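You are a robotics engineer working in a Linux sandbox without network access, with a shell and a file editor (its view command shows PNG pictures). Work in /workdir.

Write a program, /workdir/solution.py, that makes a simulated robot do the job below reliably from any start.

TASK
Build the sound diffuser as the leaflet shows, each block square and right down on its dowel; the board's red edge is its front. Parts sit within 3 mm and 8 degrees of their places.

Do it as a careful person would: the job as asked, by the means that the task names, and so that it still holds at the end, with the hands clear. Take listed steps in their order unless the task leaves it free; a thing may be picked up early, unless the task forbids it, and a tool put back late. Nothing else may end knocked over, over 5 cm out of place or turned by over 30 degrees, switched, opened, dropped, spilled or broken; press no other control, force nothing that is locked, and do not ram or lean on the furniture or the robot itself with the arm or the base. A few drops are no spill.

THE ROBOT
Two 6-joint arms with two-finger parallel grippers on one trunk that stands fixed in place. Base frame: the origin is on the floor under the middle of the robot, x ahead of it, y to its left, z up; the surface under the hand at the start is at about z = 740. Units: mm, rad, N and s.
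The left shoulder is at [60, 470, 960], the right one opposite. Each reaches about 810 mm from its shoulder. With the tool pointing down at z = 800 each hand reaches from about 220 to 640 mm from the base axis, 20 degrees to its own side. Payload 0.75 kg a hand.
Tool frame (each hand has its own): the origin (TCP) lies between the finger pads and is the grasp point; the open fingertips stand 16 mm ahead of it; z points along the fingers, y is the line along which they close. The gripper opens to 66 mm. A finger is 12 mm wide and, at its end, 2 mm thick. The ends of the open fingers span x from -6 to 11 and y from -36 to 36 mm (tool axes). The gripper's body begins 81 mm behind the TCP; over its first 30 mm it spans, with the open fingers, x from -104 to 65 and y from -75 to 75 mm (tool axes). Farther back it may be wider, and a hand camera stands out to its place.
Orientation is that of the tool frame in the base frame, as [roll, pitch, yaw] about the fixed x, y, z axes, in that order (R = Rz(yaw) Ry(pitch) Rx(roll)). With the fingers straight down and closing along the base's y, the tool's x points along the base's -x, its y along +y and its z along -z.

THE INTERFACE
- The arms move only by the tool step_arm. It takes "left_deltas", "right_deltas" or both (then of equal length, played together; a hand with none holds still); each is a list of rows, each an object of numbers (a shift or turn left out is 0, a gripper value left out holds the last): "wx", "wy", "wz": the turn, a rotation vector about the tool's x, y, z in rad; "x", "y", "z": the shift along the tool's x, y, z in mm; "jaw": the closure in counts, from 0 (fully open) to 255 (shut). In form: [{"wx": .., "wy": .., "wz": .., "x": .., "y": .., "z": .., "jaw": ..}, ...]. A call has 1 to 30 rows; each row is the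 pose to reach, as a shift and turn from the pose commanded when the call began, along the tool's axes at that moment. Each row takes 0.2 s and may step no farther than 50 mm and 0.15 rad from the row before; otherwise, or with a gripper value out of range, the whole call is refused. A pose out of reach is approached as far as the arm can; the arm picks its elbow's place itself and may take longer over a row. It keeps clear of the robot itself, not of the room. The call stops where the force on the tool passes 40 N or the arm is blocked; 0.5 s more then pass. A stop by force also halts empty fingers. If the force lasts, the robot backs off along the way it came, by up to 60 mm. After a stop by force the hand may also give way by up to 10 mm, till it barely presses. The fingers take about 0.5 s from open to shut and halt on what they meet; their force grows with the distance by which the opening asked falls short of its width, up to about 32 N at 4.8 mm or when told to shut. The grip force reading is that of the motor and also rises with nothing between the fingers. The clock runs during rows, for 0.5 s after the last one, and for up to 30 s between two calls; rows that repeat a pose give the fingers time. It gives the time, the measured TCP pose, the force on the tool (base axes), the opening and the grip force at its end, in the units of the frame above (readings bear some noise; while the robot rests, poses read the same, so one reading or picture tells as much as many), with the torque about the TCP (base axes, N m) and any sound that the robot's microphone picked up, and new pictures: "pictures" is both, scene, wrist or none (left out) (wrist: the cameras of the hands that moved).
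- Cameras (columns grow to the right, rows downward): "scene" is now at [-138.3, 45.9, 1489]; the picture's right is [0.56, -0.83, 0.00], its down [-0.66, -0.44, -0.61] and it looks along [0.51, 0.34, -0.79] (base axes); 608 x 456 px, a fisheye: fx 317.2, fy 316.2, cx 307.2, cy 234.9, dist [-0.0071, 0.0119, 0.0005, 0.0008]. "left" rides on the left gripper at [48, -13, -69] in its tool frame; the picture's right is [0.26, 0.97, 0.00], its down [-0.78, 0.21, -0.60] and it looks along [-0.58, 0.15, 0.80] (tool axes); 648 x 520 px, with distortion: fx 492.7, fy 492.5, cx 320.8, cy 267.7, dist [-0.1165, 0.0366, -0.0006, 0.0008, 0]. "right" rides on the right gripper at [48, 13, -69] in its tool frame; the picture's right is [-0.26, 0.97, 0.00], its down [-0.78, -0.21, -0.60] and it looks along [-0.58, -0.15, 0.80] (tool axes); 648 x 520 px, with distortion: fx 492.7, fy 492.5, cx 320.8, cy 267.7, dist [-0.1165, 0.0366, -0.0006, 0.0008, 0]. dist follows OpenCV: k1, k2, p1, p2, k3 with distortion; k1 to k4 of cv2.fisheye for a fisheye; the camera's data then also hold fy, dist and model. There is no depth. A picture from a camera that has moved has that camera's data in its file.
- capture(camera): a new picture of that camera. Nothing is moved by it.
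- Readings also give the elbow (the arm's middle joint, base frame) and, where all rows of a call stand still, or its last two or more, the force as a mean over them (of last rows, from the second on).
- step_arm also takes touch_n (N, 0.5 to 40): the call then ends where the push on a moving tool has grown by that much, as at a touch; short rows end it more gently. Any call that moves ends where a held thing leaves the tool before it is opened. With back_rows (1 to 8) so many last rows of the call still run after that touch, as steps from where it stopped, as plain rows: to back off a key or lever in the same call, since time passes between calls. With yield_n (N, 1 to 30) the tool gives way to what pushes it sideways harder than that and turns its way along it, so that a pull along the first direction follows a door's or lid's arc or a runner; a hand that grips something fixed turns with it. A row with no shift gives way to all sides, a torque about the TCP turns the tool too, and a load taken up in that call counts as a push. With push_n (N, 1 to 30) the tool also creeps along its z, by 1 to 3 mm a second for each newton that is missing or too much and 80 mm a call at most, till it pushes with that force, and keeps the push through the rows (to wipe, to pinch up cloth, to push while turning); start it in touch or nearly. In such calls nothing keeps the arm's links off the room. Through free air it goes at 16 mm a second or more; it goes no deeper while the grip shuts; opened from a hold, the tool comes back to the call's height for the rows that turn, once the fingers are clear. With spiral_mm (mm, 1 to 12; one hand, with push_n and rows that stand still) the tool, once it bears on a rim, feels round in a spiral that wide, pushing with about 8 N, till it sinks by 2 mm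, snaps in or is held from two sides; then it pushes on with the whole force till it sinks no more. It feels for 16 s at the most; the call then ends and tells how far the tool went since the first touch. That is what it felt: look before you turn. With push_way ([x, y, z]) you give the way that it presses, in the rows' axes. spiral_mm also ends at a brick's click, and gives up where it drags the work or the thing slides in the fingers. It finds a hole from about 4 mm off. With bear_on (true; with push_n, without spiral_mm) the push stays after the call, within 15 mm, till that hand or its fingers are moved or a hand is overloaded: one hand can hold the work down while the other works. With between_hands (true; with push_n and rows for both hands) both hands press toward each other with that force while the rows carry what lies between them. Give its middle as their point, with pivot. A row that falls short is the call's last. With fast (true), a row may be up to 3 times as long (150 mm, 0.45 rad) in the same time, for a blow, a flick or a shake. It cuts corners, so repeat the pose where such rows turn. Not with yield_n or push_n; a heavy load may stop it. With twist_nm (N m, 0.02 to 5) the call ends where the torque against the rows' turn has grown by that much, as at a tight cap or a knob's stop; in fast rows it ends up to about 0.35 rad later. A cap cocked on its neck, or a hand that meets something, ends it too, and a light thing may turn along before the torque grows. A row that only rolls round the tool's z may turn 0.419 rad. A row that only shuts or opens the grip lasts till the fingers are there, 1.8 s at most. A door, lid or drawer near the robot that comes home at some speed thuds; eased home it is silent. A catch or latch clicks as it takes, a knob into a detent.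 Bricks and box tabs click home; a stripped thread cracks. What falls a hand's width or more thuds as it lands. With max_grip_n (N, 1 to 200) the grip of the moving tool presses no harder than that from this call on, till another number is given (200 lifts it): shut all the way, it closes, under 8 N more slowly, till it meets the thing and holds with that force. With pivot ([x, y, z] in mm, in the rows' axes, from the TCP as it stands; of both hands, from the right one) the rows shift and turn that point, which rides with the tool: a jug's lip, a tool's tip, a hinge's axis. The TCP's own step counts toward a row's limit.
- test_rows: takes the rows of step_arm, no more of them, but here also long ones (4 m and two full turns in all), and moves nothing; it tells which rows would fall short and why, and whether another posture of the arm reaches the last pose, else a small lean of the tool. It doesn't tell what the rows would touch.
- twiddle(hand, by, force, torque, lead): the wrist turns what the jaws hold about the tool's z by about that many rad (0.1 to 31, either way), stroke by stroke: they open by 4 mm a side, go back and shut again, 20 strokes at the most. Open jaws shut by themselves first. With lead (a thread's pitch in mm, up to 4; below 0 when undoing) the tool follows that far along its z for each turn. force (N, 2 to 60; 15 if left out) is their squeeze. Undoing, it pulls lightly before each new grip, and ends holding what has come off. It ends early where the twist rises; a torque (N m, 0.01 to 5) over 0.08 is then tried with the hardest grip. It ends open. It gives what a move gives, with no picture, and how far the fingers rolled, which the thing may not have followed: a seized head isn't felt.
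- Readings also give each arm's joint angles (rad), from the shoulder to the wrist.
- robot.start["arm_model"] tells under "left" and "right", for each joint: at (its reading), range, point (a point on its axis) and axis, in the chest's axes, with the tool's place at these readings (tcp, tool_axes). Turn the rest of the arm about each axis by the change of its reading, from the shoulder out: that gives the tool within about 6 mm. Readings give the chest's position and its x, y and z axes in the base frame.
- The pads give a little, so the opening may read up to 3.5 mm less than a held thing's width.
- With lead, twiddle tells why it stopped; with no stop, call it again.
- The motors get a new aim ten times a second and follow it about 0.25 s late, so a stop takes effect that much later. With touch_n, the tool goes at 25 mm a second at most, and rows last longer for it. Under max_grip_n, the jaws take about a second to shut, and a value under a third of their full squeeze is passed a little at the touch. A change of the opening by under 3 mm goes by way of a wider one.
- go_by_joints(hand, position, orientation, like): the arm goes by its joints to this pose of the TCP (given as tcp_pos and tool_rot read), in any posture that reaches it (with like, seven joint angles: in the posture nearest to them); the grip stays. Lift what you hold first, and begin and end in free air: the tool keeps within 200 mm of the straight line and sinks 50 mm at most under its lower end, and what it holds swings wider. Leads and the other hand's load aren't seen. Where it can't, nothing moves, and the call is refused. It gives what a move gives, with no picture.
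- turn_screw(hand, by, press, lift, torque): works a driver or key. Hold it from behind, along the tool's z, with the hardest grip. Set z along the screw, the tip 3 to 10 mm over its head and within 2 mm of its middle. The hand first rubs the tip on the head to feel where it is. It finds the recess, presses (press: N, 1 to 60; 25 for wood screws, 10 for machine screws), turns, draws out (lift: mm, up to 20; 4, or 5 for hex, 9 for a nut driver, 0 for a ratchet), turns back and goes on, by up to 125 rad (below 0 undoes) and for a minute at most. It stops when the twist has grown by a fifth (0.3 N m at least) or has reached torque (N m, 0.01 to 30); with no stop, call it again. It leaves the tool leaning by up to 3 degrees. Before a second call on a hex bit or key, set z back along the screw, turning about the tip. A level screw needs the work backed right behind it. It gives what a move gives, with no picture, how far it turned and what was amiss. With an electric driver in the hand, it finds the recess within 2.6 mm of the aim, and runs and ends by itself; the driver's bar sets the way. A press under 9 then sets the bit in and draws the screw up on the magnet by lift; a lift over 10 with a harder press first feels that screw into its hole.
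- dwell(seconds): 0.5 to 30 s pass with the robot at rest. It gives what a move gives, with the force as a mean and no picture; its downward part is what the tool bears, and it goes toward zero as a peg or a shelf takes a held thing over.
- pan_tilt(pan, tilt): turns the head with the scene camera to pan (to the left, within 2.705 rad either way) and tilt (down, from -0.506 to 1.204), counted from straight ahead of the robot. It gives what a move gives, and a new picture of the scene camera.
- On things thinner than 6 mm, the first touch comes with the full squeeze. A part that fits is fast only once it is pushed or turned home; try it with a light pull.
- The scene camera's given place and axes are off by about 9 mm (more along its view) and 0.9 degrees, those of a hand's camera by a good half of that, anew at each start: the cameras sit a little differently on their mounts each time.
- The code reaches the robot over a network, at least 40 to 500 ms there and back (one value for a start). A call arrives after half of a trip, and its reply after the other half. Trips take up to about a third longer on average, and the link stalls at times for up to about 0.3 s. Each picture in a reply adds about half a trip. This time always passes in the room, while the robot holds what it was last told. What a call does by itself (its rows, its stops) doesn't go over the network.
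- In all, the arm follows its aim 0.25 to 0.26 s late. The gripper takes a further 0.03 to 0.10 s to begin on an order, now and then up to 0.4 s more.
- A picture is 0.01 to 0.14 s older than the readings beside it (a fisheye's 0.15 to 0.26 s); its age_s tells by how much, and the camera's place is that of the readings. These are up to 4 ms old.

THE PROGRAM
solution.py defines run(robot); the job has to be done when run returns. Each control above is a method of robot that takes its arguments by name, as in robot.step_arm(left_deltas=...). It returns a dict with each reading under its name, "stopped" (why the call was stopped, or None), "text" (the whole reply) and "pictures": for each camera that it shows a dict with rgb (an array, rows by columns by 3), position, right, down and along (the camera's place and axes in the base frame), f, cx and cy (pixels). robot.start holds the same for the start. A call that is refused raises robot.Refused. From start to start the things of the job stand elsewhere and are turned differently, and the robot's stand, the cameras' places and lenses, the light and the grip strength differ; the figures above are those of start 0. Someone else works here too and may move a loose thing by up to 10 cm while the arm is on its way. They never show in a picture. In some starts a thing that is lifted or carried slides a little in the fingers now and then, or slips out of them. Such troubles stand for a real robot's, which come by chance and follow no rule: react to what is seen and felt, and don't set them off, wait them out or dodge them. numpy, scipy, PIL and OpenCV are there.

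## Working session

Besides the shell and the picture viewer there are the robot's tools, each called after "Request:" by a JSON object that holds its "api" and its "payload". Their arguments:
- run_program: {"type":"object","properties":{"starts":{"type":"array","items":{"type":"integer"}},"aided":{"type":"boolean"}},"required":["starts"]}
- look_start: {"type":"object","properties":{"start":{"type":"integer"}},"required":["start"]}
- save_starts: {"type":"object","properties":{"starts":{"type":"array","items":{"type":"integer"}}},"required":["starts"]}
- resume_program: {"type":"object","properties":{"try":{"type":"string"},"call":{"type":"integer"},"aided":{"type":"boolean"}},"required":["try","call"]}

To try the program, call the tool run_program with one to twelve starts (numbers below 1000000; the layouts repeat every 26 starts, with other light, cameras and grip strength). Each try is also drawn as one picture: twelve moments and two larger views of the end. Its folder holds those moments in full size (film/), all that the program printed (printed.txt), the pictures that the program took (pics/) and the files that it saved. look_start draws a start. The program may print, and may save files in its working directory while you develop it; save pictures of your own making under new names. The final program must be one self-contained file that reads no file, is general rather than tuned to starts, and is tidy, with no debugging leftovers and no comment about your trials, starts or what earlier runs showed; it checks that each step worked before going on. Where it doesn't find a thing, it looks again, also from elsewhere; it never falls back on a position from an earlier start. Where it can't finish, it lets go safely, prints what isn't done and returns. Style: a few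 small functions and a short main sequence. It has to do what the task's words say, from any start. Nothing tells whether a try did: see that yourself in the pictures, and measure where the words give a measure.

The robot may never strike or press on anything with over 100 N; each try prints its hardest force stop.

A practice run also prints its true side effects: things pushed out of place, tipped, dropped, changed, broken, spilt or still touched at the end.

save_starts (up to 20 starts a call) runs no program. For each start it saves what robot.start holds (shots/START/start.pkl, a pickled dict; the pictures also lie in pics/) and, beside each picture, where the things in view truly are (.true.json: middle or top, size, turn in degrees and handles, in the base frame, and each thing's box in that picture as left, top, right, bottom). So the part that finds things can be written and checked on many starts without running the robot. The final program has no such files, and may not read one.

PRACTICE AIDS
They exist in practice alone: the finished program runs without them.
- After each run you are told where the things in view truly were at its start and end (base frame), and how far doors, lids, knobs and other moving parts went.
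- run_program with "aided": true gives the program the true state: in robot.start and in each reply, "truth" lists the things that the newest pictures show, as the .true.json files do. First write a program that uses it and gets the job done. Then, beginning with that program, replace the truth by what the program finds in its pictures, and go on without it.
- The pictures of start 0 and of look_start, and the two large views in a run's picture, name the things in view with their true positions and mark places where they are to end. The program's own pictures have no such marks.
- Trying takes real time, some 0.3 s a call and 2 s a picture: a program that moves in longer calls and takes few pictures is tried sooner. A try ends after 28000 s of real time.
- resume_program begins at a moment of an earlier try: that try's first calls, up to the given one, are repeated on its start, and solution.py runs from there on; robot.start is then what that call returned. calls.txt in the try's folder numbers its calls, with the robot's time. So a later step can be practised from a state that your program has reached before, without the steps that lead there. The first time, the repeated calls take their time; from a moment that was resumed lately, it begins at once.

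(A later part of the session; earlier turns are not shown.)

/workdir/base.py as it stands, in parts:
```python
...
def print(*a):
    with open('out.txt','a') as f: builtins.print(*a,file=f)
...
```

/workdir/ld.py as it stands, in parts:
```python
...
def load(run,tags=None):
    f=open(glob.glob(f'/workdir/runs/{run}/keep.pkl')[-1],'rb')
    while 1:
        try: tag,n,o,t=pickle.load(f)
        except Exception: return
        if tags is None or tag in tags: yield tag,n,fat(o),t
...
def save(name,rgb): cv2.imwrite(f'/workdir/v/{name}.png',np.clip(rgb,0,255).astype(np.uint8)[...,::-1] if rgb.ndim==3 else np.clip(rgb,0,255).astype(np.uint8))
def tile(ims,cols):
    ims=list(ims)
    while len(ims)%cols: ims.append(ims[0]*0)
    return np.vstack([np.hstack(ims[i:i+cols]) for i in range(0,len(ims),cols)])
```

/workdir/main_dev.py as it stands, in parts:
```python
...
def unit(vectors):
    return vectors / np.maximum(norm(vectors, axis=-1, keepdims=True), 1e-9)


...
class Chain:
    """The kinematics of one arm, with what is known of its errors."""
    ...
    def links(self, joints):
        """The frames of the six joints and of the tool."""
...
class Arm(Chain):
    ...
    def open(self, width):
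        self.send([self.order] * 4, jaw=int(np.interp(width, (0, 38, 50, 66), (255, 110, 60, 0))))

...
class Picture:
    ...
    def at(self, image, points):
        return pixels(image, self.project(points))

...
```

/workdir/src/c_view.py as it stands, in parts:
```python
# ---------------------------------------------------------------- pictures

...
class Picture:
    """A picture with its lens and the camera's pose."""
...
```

Request:
{"api": "run_program", "payload": {"starts": [2,3,5,6,7,9,10,12,16,21], "aided": true}}

```text
start 2: the program ran to its end; ended at 31 s after 16 calls; force stops 0; side effects: floor lamp is still touched; picture: runs/008_start2/film.png
truly, at the start (base frame, mm): dowelled board middle [514.0, 138.0, 755.0], turned -4.0 degrees; short cream block middle [310.0, 285.0, 752.0], turned 58.0 degrees; short cream block middle [337.0, 73.0, 752.0], turned 127.0 degrees; short cream block middle [292.0, -39.0, 752.0], turned -1.0 degrees; short cream block middle [479.0, 347.0, 752.0], turned -84.0 degrees; teal block middle [300.0, 155.0, 777.0], turned -62.0 degrees; teal block middle [410.0, -13.0, 777.0], turned -98.0 degrees; orange block middle [416.0, -90.0, 765.0], turned -108.0 degrees; teal block middle [377.0, 279.0, 777.0], turned -89.0 degrees; teal block middle [467.0, 279.0, 777.0], turned -98.0 degrees; tall brown block middle [471.0, -11.0, 790.0], turned -107.0 degrees; orange block middle [561.0, -124.0, 765.0], turned -88.0 degrees; orange block middle [650.0, 225.0, 765.0], turned -85.0 degrees; tall brown block middle [568.0, 293.0, 790.0], turned -91.0 degrees; tall brown block middle [643.0, -9.0, 790.0], turned -103.0 degrees; tall brown block middle [573.0, -37.0, 790.0], turned -96.0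 degrees
truly, at the end (base frame, mm): dowelled board middle [514.0, 138.0, 755.0], turned -4.0 degrees; short cream block middle [310.0, 285.0, 752.0], turned 58.0 degrees; short cream block middle [337.0, 73.0, 752.0], turned 127.0 degrees; short cream block middle [292.0, -39.0, 752.0], turned -1.0 degrees; short cream block middle [479.0, 347.0, 752.0], turned -84.0 degrees; teal block middle [300.0, 155.0, 777.0], turned -62.0 degrees; teal block middle [410.0, -13.0, 777.0], turned -98.0 degrees; orange block middle [416.0, -90.0, 765.0], turned -108.0 degrees; teal block middle [377.0, 279.0, 777.0], turned -89.0 degrees; teal block middle [467.0, 279.0, 777.0], turned -98.0 degrees; tall brown block middle [471.0, -11.0, 790.0], turned -107.0 degrees; orange block middle [561.0, -124.0, 765.0], turned -88.0 degrees; orange block middle [650.0, 225.0, 765.0], turned -85.0 degrees; tall brown block middle [568.0, 293.0, 790.0], turned -91.0 degrees; tall brown block middle [643.0, -9.0, 790.0], turned -103.0 degrees; tall brown block middle [573.0, -37.0, 790.0], turned -96.0 degrees
self.follow(line(self.goal, ends[0]) + across + line(ends[1], pose), LAG_RISING)
    ~~~~~~~~~~~^^^^^^^^^^^^^^^^^^^^^^^^^^^^^^^^^^^^^^^^^^^^^^^^^^^^^^^^^^^^^^^^^^^^^
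  File "/workdir/main_dev.py", line 286, in follow
    self.send(orders[1:] + orders[-1:])
    ~~~~~~~~~^^^^^^^^^^^^^^^^^^^^^^^^^^
  File "/workdir/main_dev.py", line 270, in send
    raise Trouble(f"the {self.name} arm stopped: {self.reply['stopped'] or 'no reach'}")
main_dev.Trouble: the left arm stopped: stopped in row 9 (left hand): the arm was blocked (forearm on something outside); the commanded pose is now the measured one

start 3: the program ran to its end; ended at 28 s after 13 calls; force stops 0; side effects: floor lamp was pushed out of place; floor lamp is still touched; picture: runs/008_start3/film.png
truly, at the start (base frame, mm): dowelled board middle [512.0, 137.0, 755.0], turned -90.0 degrees; short cream block middle [358.0, 242.0, 752.0], turned -98.0 degrees; short cream block middle [302.0, 47.0, 752.0], turned -102.0 degrees; short cream block middle [354.0, -75.0, 752.0], turned -70.0 degrees; short cream block middle [287.0, 316.0, 752.0], turned -119.0 degrees; teal block middle [364.0, 157.0, 777.0], turned -80.0 degrees; teal block middle [305.0, 108.0, 777.0], turned -92.0 degrees; orange block middle [548.0, 0.0, 765.0], turned -78.0 degrees; teal block middle [548.0, 350.0, 777.0], turned -95.0 degrees; teal block middle [419.0, 264.0, 777.0], turned -80.0 degrees; tall brown block middle [477.0, -4.0, 790.0], turned -68.0 degrees; orange block middle [429.0, -124.0, 765.0], turned -57.0 degrees; orange block middle [492.0, 293.0, 765.0], turned 176.0 degrees; tall brown block middle [640.0, 177.0, 790.0], turned -84.0 degrees; tall brown block middle [614.0, -9.0, 790.0], turned -69.0 degrees; tall brown block middle [607.0, -88.0, 790.0], turned -91.0 degrees
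truly, at the end (base frame, mm): dowelled board middle [512.0, 137.0, 755.0], turned -90.0 degrees; short cream block middle [358.0, 242.0, 752.0], turned -98.0 degrees; short cream block middle [302.0, 47.0, 752.0], turned -102.0 degrees; short cream block middle [354.0, -75.0, 752.0], turned -70.0 degrees; short cream block middle [287.0, 316.0, 752.0], turned -119.0 degrees; teal block middle [364.0, 157.0, 777.0], turned -80.0 degrees; teal block middle [305.0, 108.0, 777.0], turned -92.0 degrees; orange block middle [548.0, 0.0, 765.0], turned -78.0 degrees; teal block middle [548.0, 350.0, 777.0], turned -95.0 degrees; teal block middle [419.0, 264.0, 777.0], turned -80.0 degrees; tall brown block middle [477.0, -4.0, 790.0], turned -68.0 degrees; orange block middle [429.0, -124.0, 765.0], turned -57.0 degrees; orange block middle [492.0, 293.0, 765.0], turned 176.0 degrees; tall brown block middle [640.0, 177.0, 790.0], turned -84.0 degrees; tall brown block middle [614.0, -9.0, 790.0], turned -69.0 degrees; tall brown block middle [607.0, -88.0, 790.0], turned -91.0 degrees
self.follow(line(self.goal, ends[0]) + across + line(ends[1], pose), LAG_RISING)
    ~~~~~~~~~~~^^^^^^^^^^^^^^^^^^^^^^^^^^^^^^^^^^^^^^^^^^^^^^^^^^^^^^^^^^^^^^^^^^^^^
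  File "/workdir/main_dev.py", line 286, in follow
    self.send(orders[1:] + orders[-1:])
    ~~~~~~~~~^^^^^^^^^^^^^^^^^^^^^^^^^^
  File "/workdir/main_dev.py", line 270, in send
    raise Trouble(f"the {self.name} arm stopped: {self.reply['stopped'] or 'no reach'}")
main_dev.Trouble: the left arm stopped: stopped in row 5 (left hand): the arm was blocked (forearm on something outside); the commanded pose is now the measured one

start 5: the program ran to its end; ended at 22 s after 11 calls; force stops 0; side effects: floor lamp is still touched; picture: runs/008_start5/film.png
truly, at the start (base frame, mm): dowelled board middle [384.0, 172.0, 755.0], turned -6.0 degrees; short cream block middle [363.0, 317.0, 752.0], turned -116.0 degrees; short cream block middle [300.0, 34.0, 752.0], turned -89.0 degrees; short cream block middle [330.0, -49.0, 752.0], turned -90.0 degrees; short cream block middle [396.0, 397.0, 752.0], turned -96.0 degrees; teal block middle [433.0, 324.0, 777.0], turned -91.0 degrees; teal block middle [387.0, 33.0, 777.0], turned -96.0 degrees; orange block middle [398.0, -29.0, 765.0], turned -82.0 degrees; teal block middle [483.0, 387.0, 777.0], turned -96.0 degrees; teal block middle [614.0, 289.0, 777.0], turned -111.0 degrees; tall brown block middle [569.0, 110.0, 790.0], turned -131.0 degrees; orange block middle [515.0, -26.0, 765.0], turned -85.0 degrees; orange block middle [545.0, 351.0, 765.0], turned -86.0 degrees; tall brown block middle [540.0, 260.0, 790.0], turned -66.0 degrees; tall brown block middle [573.0, 36.0, 790.0], turned -112.0 degrees; tall brown block middle [609.0, -130.0, 790.0], turned 142.0 degrees
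truly, at the end (base frame, mm): dowelled board middle [384.0, 172.0, 755.0], turned -6.0 degrees; short cream block middle [363.0, 317.0, 752.0], turned -116.0 degrees; short cream block middle [300.0, 34.0, 752.0], turned -89.0 degrees; short cream block middle [330.0, -49.0, 752.0], turned -90.0 degrees; short cream block middle [396.0, 397.0, 752.0], turned -96.0 degrees; teal block middle [433.0, 324.0, 777.0], turned -91.0 degrees; teal block middle [387.0, 33.0, 777.0], turned -96.0 degrees; orange block middle [398.0, -29.0, 765.0], turned -82.0 degrees; teal block middle [483.0, 387.0, 777.0], turned -96.0 degrees; teal block middle [614.0, 289.0, 777.0], turned -111.0 degrees; tall brown block middle [569.0, 110.0, 790.0], turned -131.0 degrees; orange block middle [515.0, -26.0, 765.0], turned -85.0 degrees; orange block middle [545.0, 351.0, 765.0], turned -86.0 degrees; tall brown block middle [540.0, 260.0, 790.0], turned -66.0 degrees; tall brown block middle [573.0, 36.0, 790.0], turned -112.0 degrees; tall brown block middle [609.0, -130.0, 790.0], turned 142.0 degrees
v.py", line 294, in travel
    self.follow(line(self.goal, ends[0]) + across + line(ends[1], pose), LAG_RISING)
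    ~~~~~~~~~~~^^^^^^^^^^^^^^^^^^^^^^^^^^^^^^^^^^^^^^^^^^^^^^^^^^^^^^^^^^^^^^^^^^^^^
  File "/workdir/main_dev.py", line 286, in follow
    self.send(orders[1:] + orders[-1:])
    ~~~~~~~~~^^^^^^^^^^^^^^^^^^^^^^^^^^
  File "/workdir/main_dev.py", line 270, in send
    raise Trouble(f"the {self.name} arm stopped: {self.reply['stopped'] or 'no reach'}")
main_dev.Trouble: the left arm stopped: stopped in row 8 (left hand): the arm was blocked; the commanded pose is now the measured one

start 6: the program ran to its end; ended at 32 s after 13 calls; force stops 0; side effects: floor lamp is still touched; picture: runs/008_start6/film.png
truly, at the start (base frame, mm): dowelled board middle [502.0, 139.0, 755.0], turned 90.0 degrees; short cream block middle [290.0, 297.0, 752.0], turned -68.0 degrees; short cream block middle [341.0, 32.0, 752.0], turned -138.0 degrees; short cream block middle [315.0, -74.0, 752.0], turned -66.0 degrees; short cream block middle [406.0, 295.0, 752.0], turned -73.0 degrees; teal block middle [342.0, 202.0, 777.0], turned 28.0 degrees; teal block middle [422.0, 2.0, 777.0], turned 116.0 degrees; orange block middle [398.0, -90.0, 765.0], turned 79.0 degrees; teal block middle [471.0, 333.0, 777.0], turned -95.0 degrees; teal block middle [490.0, 273.0, 777.0], turned -89.0 degrees; tall brown block middle [490.0, 2.0, 790.0], turned -103.0 degrees; orange block middle [522.0, -103.0, 765.0], turned -109.0 degrees; orange block middle [633.0, 346.0, 765.0], turned -168.0 degrees; tall brown block middle [572.0, 275.0, 790.0], turned -64.0 degrees; tall brown block middle [625.0, -33.0, 790.0], turned -86.0 degrees; tall brown block middle [569.0, -38.0, 790.0], turned -86.0 degrees
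truly, at the end (base frame, mm): dowelled board middle [502.0, 139.0, 755.0], turned 90.0 degrees; short cream block middle [290.0, 297.0, 752.0], turned -68.0 degrees; short cream block middle [341.0, 32.0, 752.0], turned -138.0 degrees; short cream block middle [315.0, -74.0, 752.0], turned -66.0 degrees; short cream block middle [406.0, 295.0, 752.0], turned -73.0 degrees; teal block middle [342.0, 202.0, 777.0], turned 28.0 degrees; teal block middle [422.0, 2.0, 777.0], turned 116.0 degrees; orange block middle [398.0, -90.0, 765.0], turned 79.0 degrees; teal block middle [471.0, 333.0, 777.0], turned -95.0 degrees; teal block middle [490.0, 273.0, 777.0], turned -89.0 degrees; tall brown block middle [490.0, 2.0, 790.0], turned -103.0 degrees; orange block middle [522.0, -103.0, 765.0], turned -109.0 degrees; orange block middle [633.0, 346.0, 765.0], turned -168.0 degrees; tall brown block middle [572.0, 275.0, 790.0], turned -64.0 degrees; tall brown block middle [625.0, -33.0, 790.0], turned -86.0 degrees; tall brown block middle [569.0, -38.0, 790.0], turned -86.0 degrees
.py", line 294, in travel
    self.follow(line(self.goal, ends[0]) + across + line(ends[1], pose), LAG_RISING)
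    ~~~~~~~~~~~^^^^^^^^^^^^^^^^^^^^^^^^^^^^^^^^^^^^^^^^^^^^^^^^^^^^^^^^^^^^^^^^^^^^^
  File "/workdir/main_dev.py", line 286, in follow
    self.send(orders[1:] + orders[-1:])
    ~~~~~~~~~^^^^^^^^^^^^^^^^^^^^^^^^^^
  File "/workdir/main_dev.py", line 270, in send
    raise Trouble(f"the {self.name} arm stopped: {self.reply['stopped'] or 'no reach'}")
main_dev.Trouble: the left arm stopped: stopped in row 26 (left hand): the arm was blocked; the commanded pose is now the measured one

start 7: the program ran to its end; ended at 58 s after 23 calls; force stops 0; side effects: floor lamp is still touched; picture: runs/008_start7/film.png
truly, at the start (base frame, mm): dowelled board middle [530.0, 130.0, 755.0], turned -90.0 degrees; short cream block middle [366.0, 256.0, 752.0], turned -106.0 degrees; short cream block middle [377.0, -1.0, 752.0], turned -73.0 degrees; short cream block middle [367.0, -136.0, 752.0], turned -71.0 degrees; short cream block middle [532.0, 338.0, 752.0], turned -93.0 degrees; teal block middle [390.0, 177.0, 777.0], turned 157.0 degrees; teal block middle [469.0, -25.0, 777.0], turned -87.0 degrees; orange block middle [476.0, -93.0, 765.0], turned -89.0 degrees; teal block middle [594.0, 354.0, 777.0], turned -79.0 degrees; teal block middle [495.0, 264.0, 777.0], turned 133.0 degrees; tall brown block middle [530.0, -20.0, 790.0], turned -149.0 degrees; orange block middle [558.0, -121.0, 765.0], turned -118.0 degrees; orange block middle [652.0, 322.0, 765.0], turned -86.0 degrees; tall brown block middle [616.0, 260.0, 790.0], turned -71.0 degrees; tall brown block middle [679.0, 23.0, 790.0], turned -96.0 degrees; tall brown block middle [650.0, -115.0, 790.0], turned -114.0 degrees
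truly, at the end (base frame, mm): dowelled board middle [530.0, 130.0, 755.0], turned -90.0 degrees; short cream block middle [366.0, 256.0, 752.0], turned -106.0 degrees; short cream block middle [377.0, -1.0, 752.0], turned -73.0 degrees; short cream block middle [367.0, -136.0, 752.0], turned -71.0 degrees; short cream block middle [532.0, 338.0, 752.0], turned -93.0 degrees; teal block middle [390.0, 177.0, 777.0], turned 157.0 degrees; teal block middle [469.0, -25.0, 777.0], turned -87.0 degrees; orange block middle [476.0, -93.0, 765.0], turned -89.0 degrees; teal block middle [594.0, 354.0, 777.0], turned -79.0 degrees; teal block middle [495.0, 264.0, 777.0], turned 133.0 degrees; tall brown block middle [530.0, -20.0, 790.0], turned -149.0 degrees; orange block middle [558.0, -121.0, 765.0], turned -118.0 degrees; orange block middle [652.0, 322.0, 765.0], turned -86.0 degrees; tall brown block middle [616.0, 260.0, 790.0], turned -71.0 degrees; tall brown block middle [679.0, 23.0, 790.0], turned -96.0 degrees; tall brown block middle [650.0, -115.0, 790.0], turned -114.0 degrees
v.py", line 294, in travel
    self.follow(line(self.goal, ends[0]) + across + line(ends[1], pose), LAG_RISING)
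    ~~~~~~~~~~~^^^^^^^^^^^^^^^^^^^^^^^^^^^^^^^^^^^^^^^^^^^^^^^^^^^^^^^^^^^^^^^^^^^^^
  File "/workdir/main_dev.py", line 286, in follow
    self.send(orders[1:] + orders[-1:])
    ~~~~~~~~~^^^^^^^^^^^^^^^^^^^^^^^^^^
  File "/workdir/main_dev.py", line 270, in send
    raise Trouble(f"the {self.name} arm stopped: {self.reply['stopped'] or 'no reach'}")
main_dev.Trouble: the left arm stopped: stopped in row 8 (left hand): the arm was blocked; the commanded pose is now the measured one

start 9: the program ran to its end; ended at 28 s after 13 calls; force stops 0; side effects: floor lamp was pushed out of place; floor lamp is still touched; picture: runs/008_start9/film.png
truly, at the start (base frame, mm): dowelled board middle [491.0, 116.0, 755.0], turned -90.0 degrees; short cream block middle [308.0, 287.0, 752.0], turned 33.0 degrees; short cream block middle [345.0, -15.0, 752.0], turned 159.0 degrees; short cream block middle [280.0, -134.0, 752.0], turned -11.0 degrees; short cream block middle [295.0, 213.0, 752.0], turned -70.0 degrees; teal block middle [410.0, 248.0, 777.0], turned -81.0 degrees; teal block middle [449.0, -25.0, 777.0], turned -162.0 degrees; orange block middle [411.0, -124.0, 765.0], turned -87.0 degrees; teal block middle [556.0, 259.0, 777.0], turned -93.0 degrees; teal block middle [481.0, 280.0, 777.0], turned -109.0 degrees; tall brown block middle [513.0, -16.0, 790.0], turned -93.0 degrees; orange block middle [529.0, -124.0, 765.0], turned -114.0 degrees; orange block middle [613.0, 310.0, 765.0], turned -179.0 degrees; tall brown block middle [624.0, 234.0, 790.0], turned -122.0 degrees; tall brown block middle [598.0, -31.0, 790.0], turned -109.0 degrees; tall brown block middle [600.0, -112.0, 790.0], turned 126.0 degrees
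truly, at the end (base frame, mm): dowelled board middle [491.0, 116.0, 755.0], turned -90.0 degrees; short cream block middle [308.0, 287.0, 752.0], turned 33.0 degrees; short cream block middle [345.0, -15.0, 752.0], turned 159.0 degrees; short cream block middle [280.0, -134.0, 752.0], turned -11.0 degrees; short cream block middle [295.0, 213.0, 752.0], turned -70.0 degrees; teal block middle [410.0, 248.0, 777.0], turned -81.0 degrees; teal block middle [449.0, -25.0, 777.0], turned -162.0 degrees; orange block middle [411.0, -124.0, 765.0], turned -87.0 degrees; teal block middle [556.0, 259.0, 777.0], turned -93.0 degrees; teal block middle [481.0, 280.0, 777.0], turned -109.0 degrees; tall brown block middle [513.0, -16.0, 790.0], turned -93.0 degrees; orange block middle [529.0, -124.0, 765.0], turned -114.0 degrees; orange block middle [613.0, 310.0, 765.0], turned -179.0 degrees; tall brown block middle [624.0, 234.0, 790.0], turned -122.0 degrees; tall brown block middle [598.0, -31.0, 790.0], turned -109.0 degrees; tall brown block middle [600.0, -112.0, 790.0], turned 126.0 degrees
self.follow(line(self.goal, ends[0]) + across + line(ends[1], pose), LAG_RISING)
    ~~~~~~~~~~~^^^^^^^^^^^^^^^^^^^^^^^^^^^^^^^^^^^^^^^^^^^^^^^^^^^^^^^^^^^^^^^^^^^^^
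  File "/workdir/main_dev.py", line 286, in follow
    self.send(orders[1:] + orders[-1:])
    ~~~~~~~~~^^^^^^^^^^^^^^^^^^^^^^^^^^
  File "/workdir/main_dev.py", line 270, in send
    raise Trouble(f"the {self.name} arm stopped: {self.reply['stopped'] or 'no reach'}")
main_dev.Trouble: the left arm stopped: stopped in row 4 (left hand): the arm was blocked (forearm on something outside); the commanded pose is now the measured one

start 10: the program ran to its end; ended at 33 s after 17 calls; force stops 0; side effects: none; picture: runs/008_start10/film.png
truly, at the start (base frame, mm): dowelled board middle [526.0, 124.0, 755.0], turned -87.0 degrees; short cream block middle [386.0, 266.0, 752.0], turned -93.0 degrees; short cream block middle [373.0, 19.0, 752.0], turned 50.0 degrees; short cream block middle [401.0, -91.0, 752.0], turned 54.0 degrees; short cream block middle [473.0, 335.0, 752.0], turned -73.0 degrees; teal block middle [443.0, 275.0, 777.0], turned -93.0 degrees; teal block middle [454.0, -19.0, 777.0], turned -111.0 degrees; orange block middle [470.0, -116.0, 765.0], turned -102.0 degrees; teal block middle [541.0, 337.0, 777.0], turned -84.0 degrees; teal block middle [543.0, 262.0, 777.0], turned 20.0 degrees; tall brown block middle [527.0, -24.0, 790.0], turned -124.0 degrees; orange block middle [551.0, -119.0, 765.0], turned -65.0 degrees; orange block middle [623.0, 347.0, 765.0], turned -79.0 degrees; tall brown block middle [632.0, 280.0, 790.0], turned -124.0 degrees; tall brown block middle [627.0, -7.0, 790.0], turned -86.0 degrees; tall brown block middle [617.0, -85.0, 790.0], turned -85.0 degrees
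truly, at the end (base frame, mm): dowelled board middle [526.0, 124.0, 755.0], turned -87.0 degrees; short cream block middle [386.0, 266.0, 752.0], turned -93.0 degrees; short cream block middle [373.0, 19.0, 752.0], turned 50.0 degrees; short cream block middle [401.0, -91.0, 752.0], turned 54.0 degrees; short cream block middle [473.0, 335.0, 752.0], turned -73.0 degrees; teal block middle [443.0, 275.0, 777.0], turned -93.0 degrees; teal block middle [454.0, -19.0, 777.0], turned -111.0 degrees; orange block middle [470.0, -116.0, 765.0], turned -102.0 degrees; teal block middle [541.0, 337.0, 777.0], turned -84.0 degrees; teal block middle [543.0, 262.0, 777.0], turned 20.0 degrees; tall brown block middle [527.0, -24.0, 790.0], turned -124.0 degrees; orange block middle [551.0, -119.0, 765.0], turned -65.0 degrees; orange block middle [623.0, 347.0, 765.0], turned -79.0 degrees; tall brown block middle [632.0, 280.0, 790.0], turned -124.0 degrees; tall brown block middle [627.0, -7.0, 790.0], turned -86.0 degrees; tall brown block middle [617.0, -85.0, 790.0], turned -85.0 degrees
lf.follow(line(self.goal, ends[0]) + across + line(ends[1], pose), LAG_RISING)
    ~~~~~~~~~~~^^^^^^^^^^^^^^^^^^^^^^^^^^^^^^^^^^^^^^^^^^^^^^^^^^^^^^^^^^^^^^^^^^^^^
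  File "/workdir/main_dev.py", line 286, in follow
    self.send(orders[1:] + orders[-1:])
    ~~~~~~~~~^^^^^^^^^^^^^^^^^^^^^^^^^^
  File "/workdir/main_dev.py", line 270, in send
    raise Trouble(f"the {self.name} arm stopped: {self.reply['stopped'] or 'no reach'}")
main_dev.Trouble: the left arm stopped: stopped in row 7 (left hand): the arm was blocked (upper arm on something outside); the commanded pose is now the measured one

start 12: the program ran to its end; ended at 72 s after 31 calls; force stops 0; side effects: floor lamp is still touched; picture: runs/008_start12/film.png
truly, at the start (base frame, mm): dowelled board middle [543.0, 118.0, 755.0], turned -88.0 degrees; short cream block middle [338.0, 204.0, 752.0], turned -30.0 degrees; short cream block middle [391.0, 79.0, 752.0], turned 104.0 degrees; short cream block middle [366.0, -52.0, 752.0], turned -121.0 degrees; short cream block middle [441.0, 332.0, 752.0], turned -69.0 degrees; teal block middle [406.0, 178.0, 777.0], turned -68.0 degrees; teal block middle [462.0, -29.0, 777.0], turned -92.0 degrees; orange block middle [480.0, -122.0, 765.0], turned -76.0 degrees; teal block middle [527.0, 337.0, 777.0], turned -85.0 degrees; teal block middle [445.0, 263.0, 777.0], turned -71.0 degrees; tall brown block middle [548.0, -26.0, 790.0], turned -67.0 degrees; orange block middle [546.0, -102.0, 765.0], turned -89.0 degrees; orange block middle [621.0, 380.0, 765.0], turned -89.0 degrees; tall brown block middle [610.0, 288.0, 790.0], turned -76.0 degrees; tall brown block middle [636.0, -16.0, 790.0], turned -60.0 degrees; tall brown block middle [608.0, -97.0, 790.0], turned -82.0 degrees
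truly, at the end (base frame, mm): dowelled board middle [543.0, 118.0, 755.0], turned -88.0 degrees; short cream block middle [338.0, 204.0, 752.0], turned -30.0 degrees; short cream block middle [391.0, 79.0, 752.0], turned 104.0 degrees; short cream block middle [366.0, -52.0, 752.0], turned -121.0 degrees; short cream block middle [441.0, 332.0, 752.0], turned -69.0 degrees; teal block middle [406.0, 178.0, 777.0], turned -68.0 degrees; teal block middle [462.0, -29.0, 777.0], turned -92.0 degrees; orange block middle [480.0, -122.0, 765.0], turned -76.0 degrees; teal block middle [527.0, 337.0, 777.0], turned -85.0 degrees; teal block middle [445.0, 263.0, 777.0], turned -71.0 degrees; tall brown block middle [548.0, -26.0, 790.0], turned -67.0 degrees; orange block middle [546.0, -102.0, 765.0], turned -89.0 degrees; orange block middle [621.0, 380.0, 765.0], turned -89.0 degrees; tall brown block middle [610.0, 288.0, 790.0], turned -76.0 degrees; tall brown block middle [636.0, -16.0, 790.0], turned -60.0 degrees; tall brown block middle [608.0, -97.0, 790.0], turned -82.0 degrees
elf.follow(line(self.goal, ends[0]) + across + line(ends[1], pose), LAG_RISING)
    ~~~~~~~~~~~^^^^^^^^^^^^^^^^^^^^^^^^^^^^^^^^^^^^^^^^^^^^^^^^^^^^^^^^^^^^^^^^^^^^^
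  File "/workdir/main_dev.py", line 286, in follow
    self.send(orders[1:] + orders[-1:])
    ~~~~~~~~~^^^^^^^^^^^^^^^^^^^^^^^^^^
  File "/workdir/main_dev.py", line 270, in send
    raise Trouble(f"the {self.name} arm stopped: {self.reply['stopped'] or 'no reach'}")
main_dev.Trouble: the left arm stopped: stopped in row 16 (left hand): the arm was blocked (forearm on something outside); the commanded pose is now the measured one

start 16: the program ran to its end; ended at 32 s after 13 calls; force stops 0; side effects: floor lamp is still touched; picture: runs/008_start16/film.png
truly, at the start (base frame, mm): dowelled board middle [478.0, 144.0, 755.0], turned -91.0 degrees; short cream block middle [314.0, 169.0, 752.0], turned -10.0 degrees; short cream block middle [345.0, 87.0, 752.0], turned -88.0 degrees; short cream block middle [316.0, -20.0, 752.0], turned -109.0 degrees; short cream block middle [339.0, 304.0, 752.0], turned -89.0 degrees; teal block middle [429.0, 276.0, 777.0], turned -69.0 degrees; teal block middle [392.0, -5.0, 777.0], turned -79.0 degrees; orange block middle [399.0, -77.0, 765.0], turned -67.0 degrees; teal block middle [489.0, 342.0, 777.0], turned -96.0 degrees; teal block middle [499.0, 275.0, 777.0], turned -82.0 degrees; tall brown block middle [472.0, -29.0, 790.0], turned -99.0 degrees; orange block middle [498.0, -124.0, 765.0], turned -84.0 degrees; orange block middle [604.0, 346.0, 765.0], turned -70.0 degrees; tall brown block middle [571.0, 276.0, 790.0], turned 115.0 degrees; tall brown block middle [594.0, -42.0, 790.0], turned -85.0 degrees; tall brown block middle [594.0, -132.0, 790.0], turned -141.0 degrees
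truly, at the end (base frame, mm): dowelled board middle [478.0, 144.0, 755.0], turned -91.0 degrees; short cream block middle [314.0, 169.0, 752.0], turned -10.0 degrees; short cream block middle [345.0, 87.0, 752.0], turned -88.0 degrees; short cream block middle [316.0, -20.0, 752.0], turned -109.0 degrees; short cream block middle [339.0, 304.0, 752.0], turned -89.0 degrees; teal block middle [429.0, 276.0, 777.0], turned -69.0 degrees; teal block middle [392.0, -5.0, 777.0], turned -79.0 degrees; orange block middle [399.0, -77.0, 765.0], turned -67.0 degrees; teal block middle [489.0, 342.0, 777.0], turned -96.0 degrees; teal block middle [499.0, 275.0, 777.0], turned -82.0 degrees; tall brown block middle [472.0, -29.0, 790.0], turned -99.0 degrees; orange block middle [498.0, -124.0, 765.0], turned -84.0 degrees; orange block middle [604.0, 346.0, 765.0], turned -70.0 degrees; tall brown block middle [571.0, 276.0, 790.0], turned 115.0 degrees; tall brown block middle [594.0, -42.0, 790.0], turned -85.0 degrees; tall brown block middle [594.0, -132.0, 790.0], turned -141.0 degrees
self.follow(line(self.goal, ends[0]) + across + line(ends[1], pose), LAG_RISING)
    ~~~~~~~~~~~^^^^^^^^^^^^^^^^^^^^^^^^^^^^^^^^^^^^^^^^^^^^^^^^^^^^^^^^^^^^^^^^^^^^^
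  File "/workdir/main_dev.py", line 286, in follow
    self.send(orders[1:] + orders[-1:])
    ~~~~~~~~~^^^^^^^^^^^^^^^^^^^^^^^^^^
  File "/workdir/main_dev.py", line 270, in send
    raise Trouble(f"the {self.name} arm stopped: {self.reply['stopped'] or 'no reach'}")
main_dev.Trouble: the left arm stopped: stopped in row 6 (left hand): the arm was blocked (forearm on something outside); the commanded pose is now the measured one

start 21: the program ran to its end; ended at 125 s after 55 calls; force stops 0; side effects: none; picture: runs/008_start21/film.png
truly, at the start (base frame, mm): dowelled board middle [538.0, 120.0, 755.0], turned -88.0 degrees; short cream block middle [402.0, 284.0, 752.0], turned 70.0 degrees; short cream block middle [395.0, -4.0, 752.0], turned -118.0 degrees; short cream block middle [371.0, -95.0, 752.0], turned -50.0 degrees; short cream block middle [467.0, 325.0, 752.0], turned -107.0 degrees; teal block middle [348.0, 190.0, 777.0], turned -87.0 degrees; teal block middle [359.0, 110.0, 777.0], turned -66.0 degrees; orange block middle [465.0, -32.0, 765.0], turned -105.0 degrees; teal block middle [585.0, 377.0, 777.0], turned -83.0 degrees; teal block middle [509.0, 258.0, 777.0], turned -115.0 degrees; tall brown block middle [539.0, -29.0, 790.0], turned -99.0 degrees; orange block middle [479.0, -102.0, 765.0], turned -108.0 degrees; orange block middle [667.0, 367.0, 765.0], turned 47.0 degrees; tall brown block middle [656.0, 279.0, 790.0], turned -48.0 degrees; tall brown block middle [671.0, -16.0, 790.0], turned -93.0 degrees; tall brown block middle [657.0, -104.0, 790.0], turned -66.0 degrees
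truly, at the end (base frame, mm): dowelled board middle [538.0, 120.0, 755.0], turned -88.0 degrees; short cream block middle [402.0, 284.0, 752.0], turned 70.0 degrees; short cream block middle [395.0, -4.0, 752.0], turned -118.0 degrees; short cream block middle [371.0, -95.0, 752.0], turned -50.0 degrees; short cream block middle [467.0, 325.0, 752.0], turned -107.0 degrees; teal block middle [348.0, 190.0, 777.0], turned -87.0 degrees; teal block middle [359.0, 110.0, 777.0], turned -66.0 degrees; orange block middle [465.0, -32.0, 765.0], turned -105.0 degrees; teal block middle [585.0, 377.0, 777.0], turned -83.0 degrees; teal block middle [509.0, 258.0, 777.0], turned -115.0 degrees; tall brown block middle [539.0, -29.0, 790.0], turned -99.0 degrees; orange block middle [479.0, -102.0, 765.0], turned -108.0 degrees; orange block middle [667.0, 367.0, 765.0], turned 47.0 degrees; tall brown block middle [656.0, 279.0, 790.0], turned -48.0 degrees; tall brown block middle [671.0, -16.0, 790.0], turned -93.0 degrees; tall brown block middle [657.0, -104.0, 790.0], turned -66.0 degrees
elf.follow(line(self.goal, ends[0]) + across + line(ends[1], pose), LAG_RISING)
    ~~~~~~~~~~~^^^^^^^^^^^^^^^^^^^^^^^^^^^^^^^^^^^^^^^^^^^^^^^^^^^^^^^^^^^^^^^^^^^^^
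  File "/workdir/main_dev.py", line 286, in follow
    self.send(orders[1:] + orders[-1:])
    ~~~~~~~~~^^^^^^^^^^^^^^^^^^^^^^^^^^
  File "/workdir/main_dev.py", line 270, in send
    raise Trouble(f"the {self.name} arm stopped: {self.reply['stopped'] or 'no reach'}")
main_dev.Trouble: the left arm stopped: stopped in row 13 (left hand): the arm was blocked (forearm on something outside); the commanded pose is now the measured one
```

```bash
cd /workdir; for d in runs/008*; do echo $d; grep -E "calibrated|REPLY|Trace|Error" $d/out.txt | cut -c1-90; done; du -sh runs
```

```text
runs/008_start10
[17 33s] REPLY step_arm [] stopped in row 7 (left hand): the arm was blocked (upper arm on
[17 33s] Traceback (most recent call last):
runs/008_start12
[31 72s] REPLY step_arm [] stopped in row 16 (left hand): the arm was blocked (forearm on 
[31 72s] Traceback (most recent call last):
runs/008_start16
[13 32s] REPLY step_arm [] stopped in row 6 (left hand): the arm was blocked (forearm on s
[13 32s] Traceback (most recent call last):
runs/008_start2
[16 31s] REPLY step_arm [] stopped in row 9 (left hand): the arm was blocked (forearm on s
[16 31s] Traceback (most recent call last):
runs/008_start21
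[55 125s] REPLY step_arm [] stopped in row 13 (left hand): the arm was blocked (forearm on
[55 125s] Traceback (most recent call last):
runs/008_start3
[13 28s] REPLY step_arm [] stopped in row 5 (left hand): the arm was blocked (forearm on s
[13 28s] Traceback (most recent call last):
runs/008_start5
[11 22s] REPLY step_arm [] stopped in row 8 (left hand): the arm was blocked; the commande
[11 22s] Traceback (most recent call last):
runs/008_start6
[13 32s] REPLY step_arm [] stopped in row 26 (left hand): the arm was blocked; the command
[13 32s] Traceback (most recent call last):
runs/008_start7
[23 57s] REPLY step_arm [] stopped in row 8 (left hand): the arm was blocked; the commande
[23 57s] Traceback (most recent call last):
runs/008_start9
[13 28s] REPLY step_arm [] stopped in row 4 (left hand): the arm was blocked (forearm on s
[13 28s] Traceback (most recent call last):
586M	runs
```

```bash
cd /workdir && cat > t1.py <<'EOF'
from ld import *
for d in sorted(glob.glob('runs/008*')):
    L=pickle.load(open(d+'/rec.pkl','rb')); r=L[-1][2]; c=Chain('left'); q=np.delete(r['left_joint angles'],2); l=c.links(q)
    print(d[9:],q,'elbow',np.round(l[2][:3,3]),'wrist',np.round(l[3][:3,3]),r['left_ft_force'], 'min ok',min(x[2]['left_joint angles'][0] for x in L[:-1] if 'left_joint angles' in x[2]))
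EOF
python3 t1.py; ls runs/008_start9/film; python3 -c "
import cv2
im=cv2.imread('/workdir/runs/008_start9/film.png');print(im.shape)
"
```

```text
start10 [ 0.23  0.38  1.6   0.55  1.46 -0.49] elbow [ 223.  432. 1216.] wrist [ 491.  370. 1096.] [1.0, 0.2, 0.1] min ok 0.049
start12 [0.3  0.27 1.57 0.55 1.26 1.42] elbow [ 191.  429. 1234.] wrist [ 467.  343. 1155.] [3.3, -1.7, 0.6] min ok 0.302
start16 [ 0.12  0.17  1.89  0.58  1.41 -0.68] elbow [ 168.  456. 1246.] wrist [ 432.  424. 1105.] [-1.2, -0.8, -1.0] min ok -0.009
start2 [ 0.28  0.38  1.54  0.47  1.58 -0.34] elbow [ 221.  423. 1216.] wrist [ 492.  344. 1112.] [1.7, -1.6, 0.6] min ok -0.01
start21 [0.2  0.59 0.86 0.24 1.69 0.18] elbow [ 273.  426. 1175.] wrist [ 565.  367. 1210.] [-3.2, 0.3, -3.4] min ok 0.019
start3 [-0.03  0.38  1.7   0.78  1.48 -0.64] elbow [ 228.  475. 1216.] wrist [ 490.  483. 1069.] [3.0, 0.2, 1.4] min ok -0.033
start5 [ 0.1  -0.13  2.02  0.35  1.12 -2.03] elbow [  80.  468. 1265.] wrist [ 363.  440. 1171.] [4.4, -1.3, 1.2] min ok 0.175
start6 [ 0.04  0.21  1.78  0.64  1.41 -0.75] elbow [ 183.  465. 1240.] wrist [ 456.  455. 1118.] [2.8, -2.1, 1.1] min ok 0.38
start7 [0.46 0.44 1.21 0.52 1.12 1.71] elbow [ 223.  388. 1205.] wrist [ 491.  254. 1181.] [4.7, -1.7, -0.9] min ok 0.016
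start9 [-0.01  0.38  1.71  0.79  1.47 -0.64] elbow [ 228.  472. 1216.] wrist [ 488.  476. 1066.] [3.3, 0.6, 1.3] min ok -0.014
00_0s.png
01_0s.png
02_5s.png
03_5s.png
04_11s.png
05_11s.png
06_16s.png
07_16s.png
08_25s.png
09_25s.png
10_28s.png
11_28s.png
(1000, 1280, 3)
```

View /workdir/runs/008_start9/film.png

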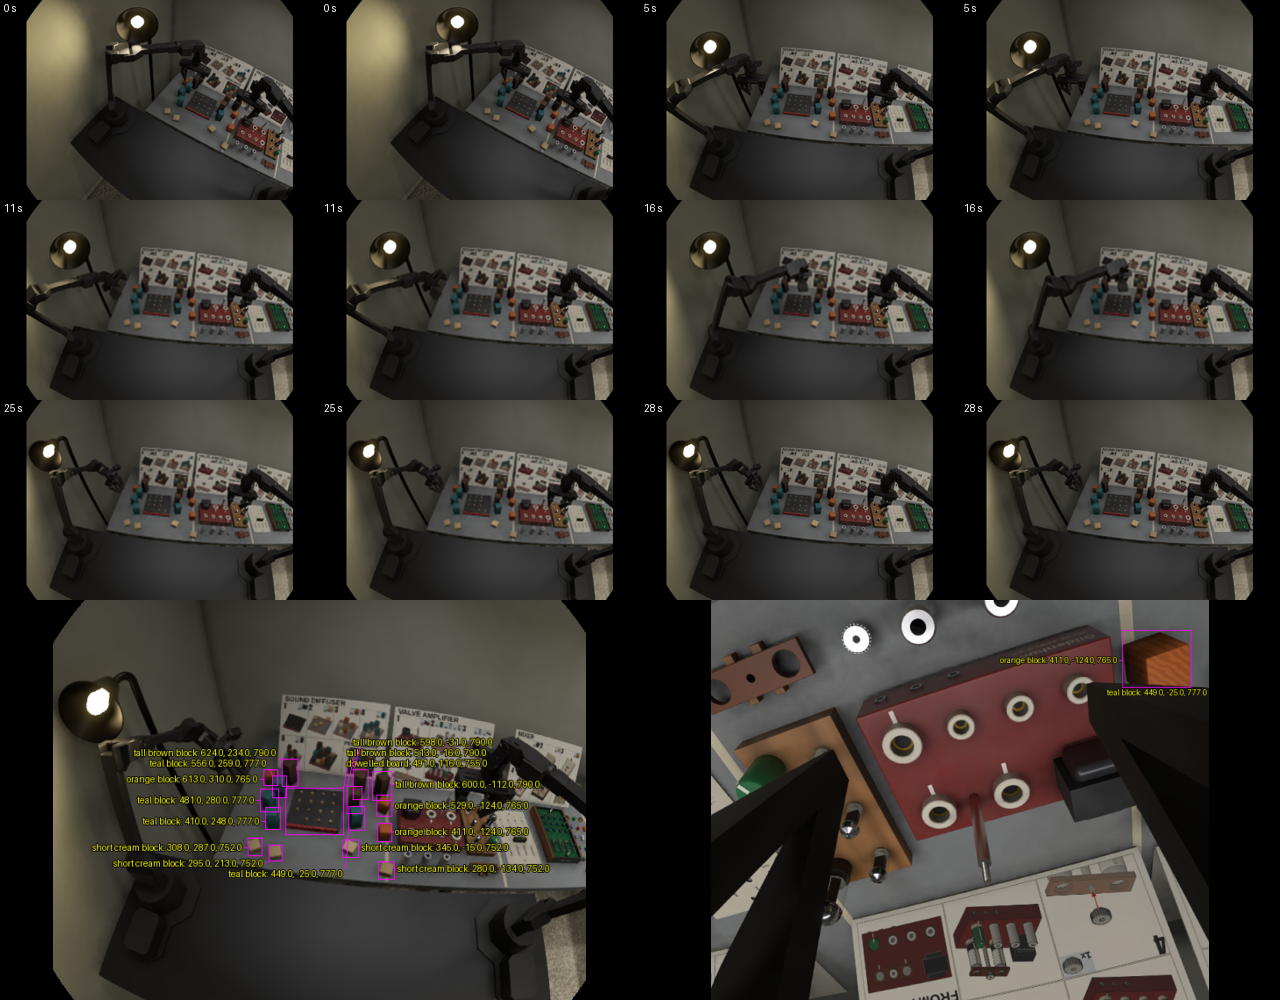

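```bash
cd /workdir
cat > t1.py <<'EOF'
from ld import *
ims=[]
for s in range(0,26):
    if s==23: continue
    st=pickle.load(open(f'/workdir/shots/{s}/start.pkl','rb'))
    p=Picture(st['pictures']['scene'])
    a=unit(np.array([300,470,1330])-np.array([-138,46,1489.])); r=unit(np.cross(a,[0,0,1])); d=np.cross(a,r)
    u,v=np.meshgrid(np.linspace(-.45,.45,280),np.linspace(-.35,.35,218))
    g=p.eye+600*(a+u[...,None]*r+v[...,None]*d)
    im=np.ascontiguousarray(255*(p.at(p.rgb,g)/255)**.5)
    cv2.putText(im,str(s),(5,20),0,.7,(255,255,0),2); cv2.circle(im,(140,109),2,(255,0,0),-1)
    ims.append(im)
    if s<4: print(p.eye,st['head pan, tilt'] if 'head pan, tilt' in st else list(st))
save('m2',tile(ims,5))
EOF
python3 t1.py
```

```text
[-138.3   45.9 1489. ] [0.59, 0.913]
[-116.3   -9.1 1501.3] [-0.099, 0.771]
[-115.8   34.7 1514.2] [0.365, 0.635]
[-155.4   31.6 1468.3] [0.55, 1.201]
```

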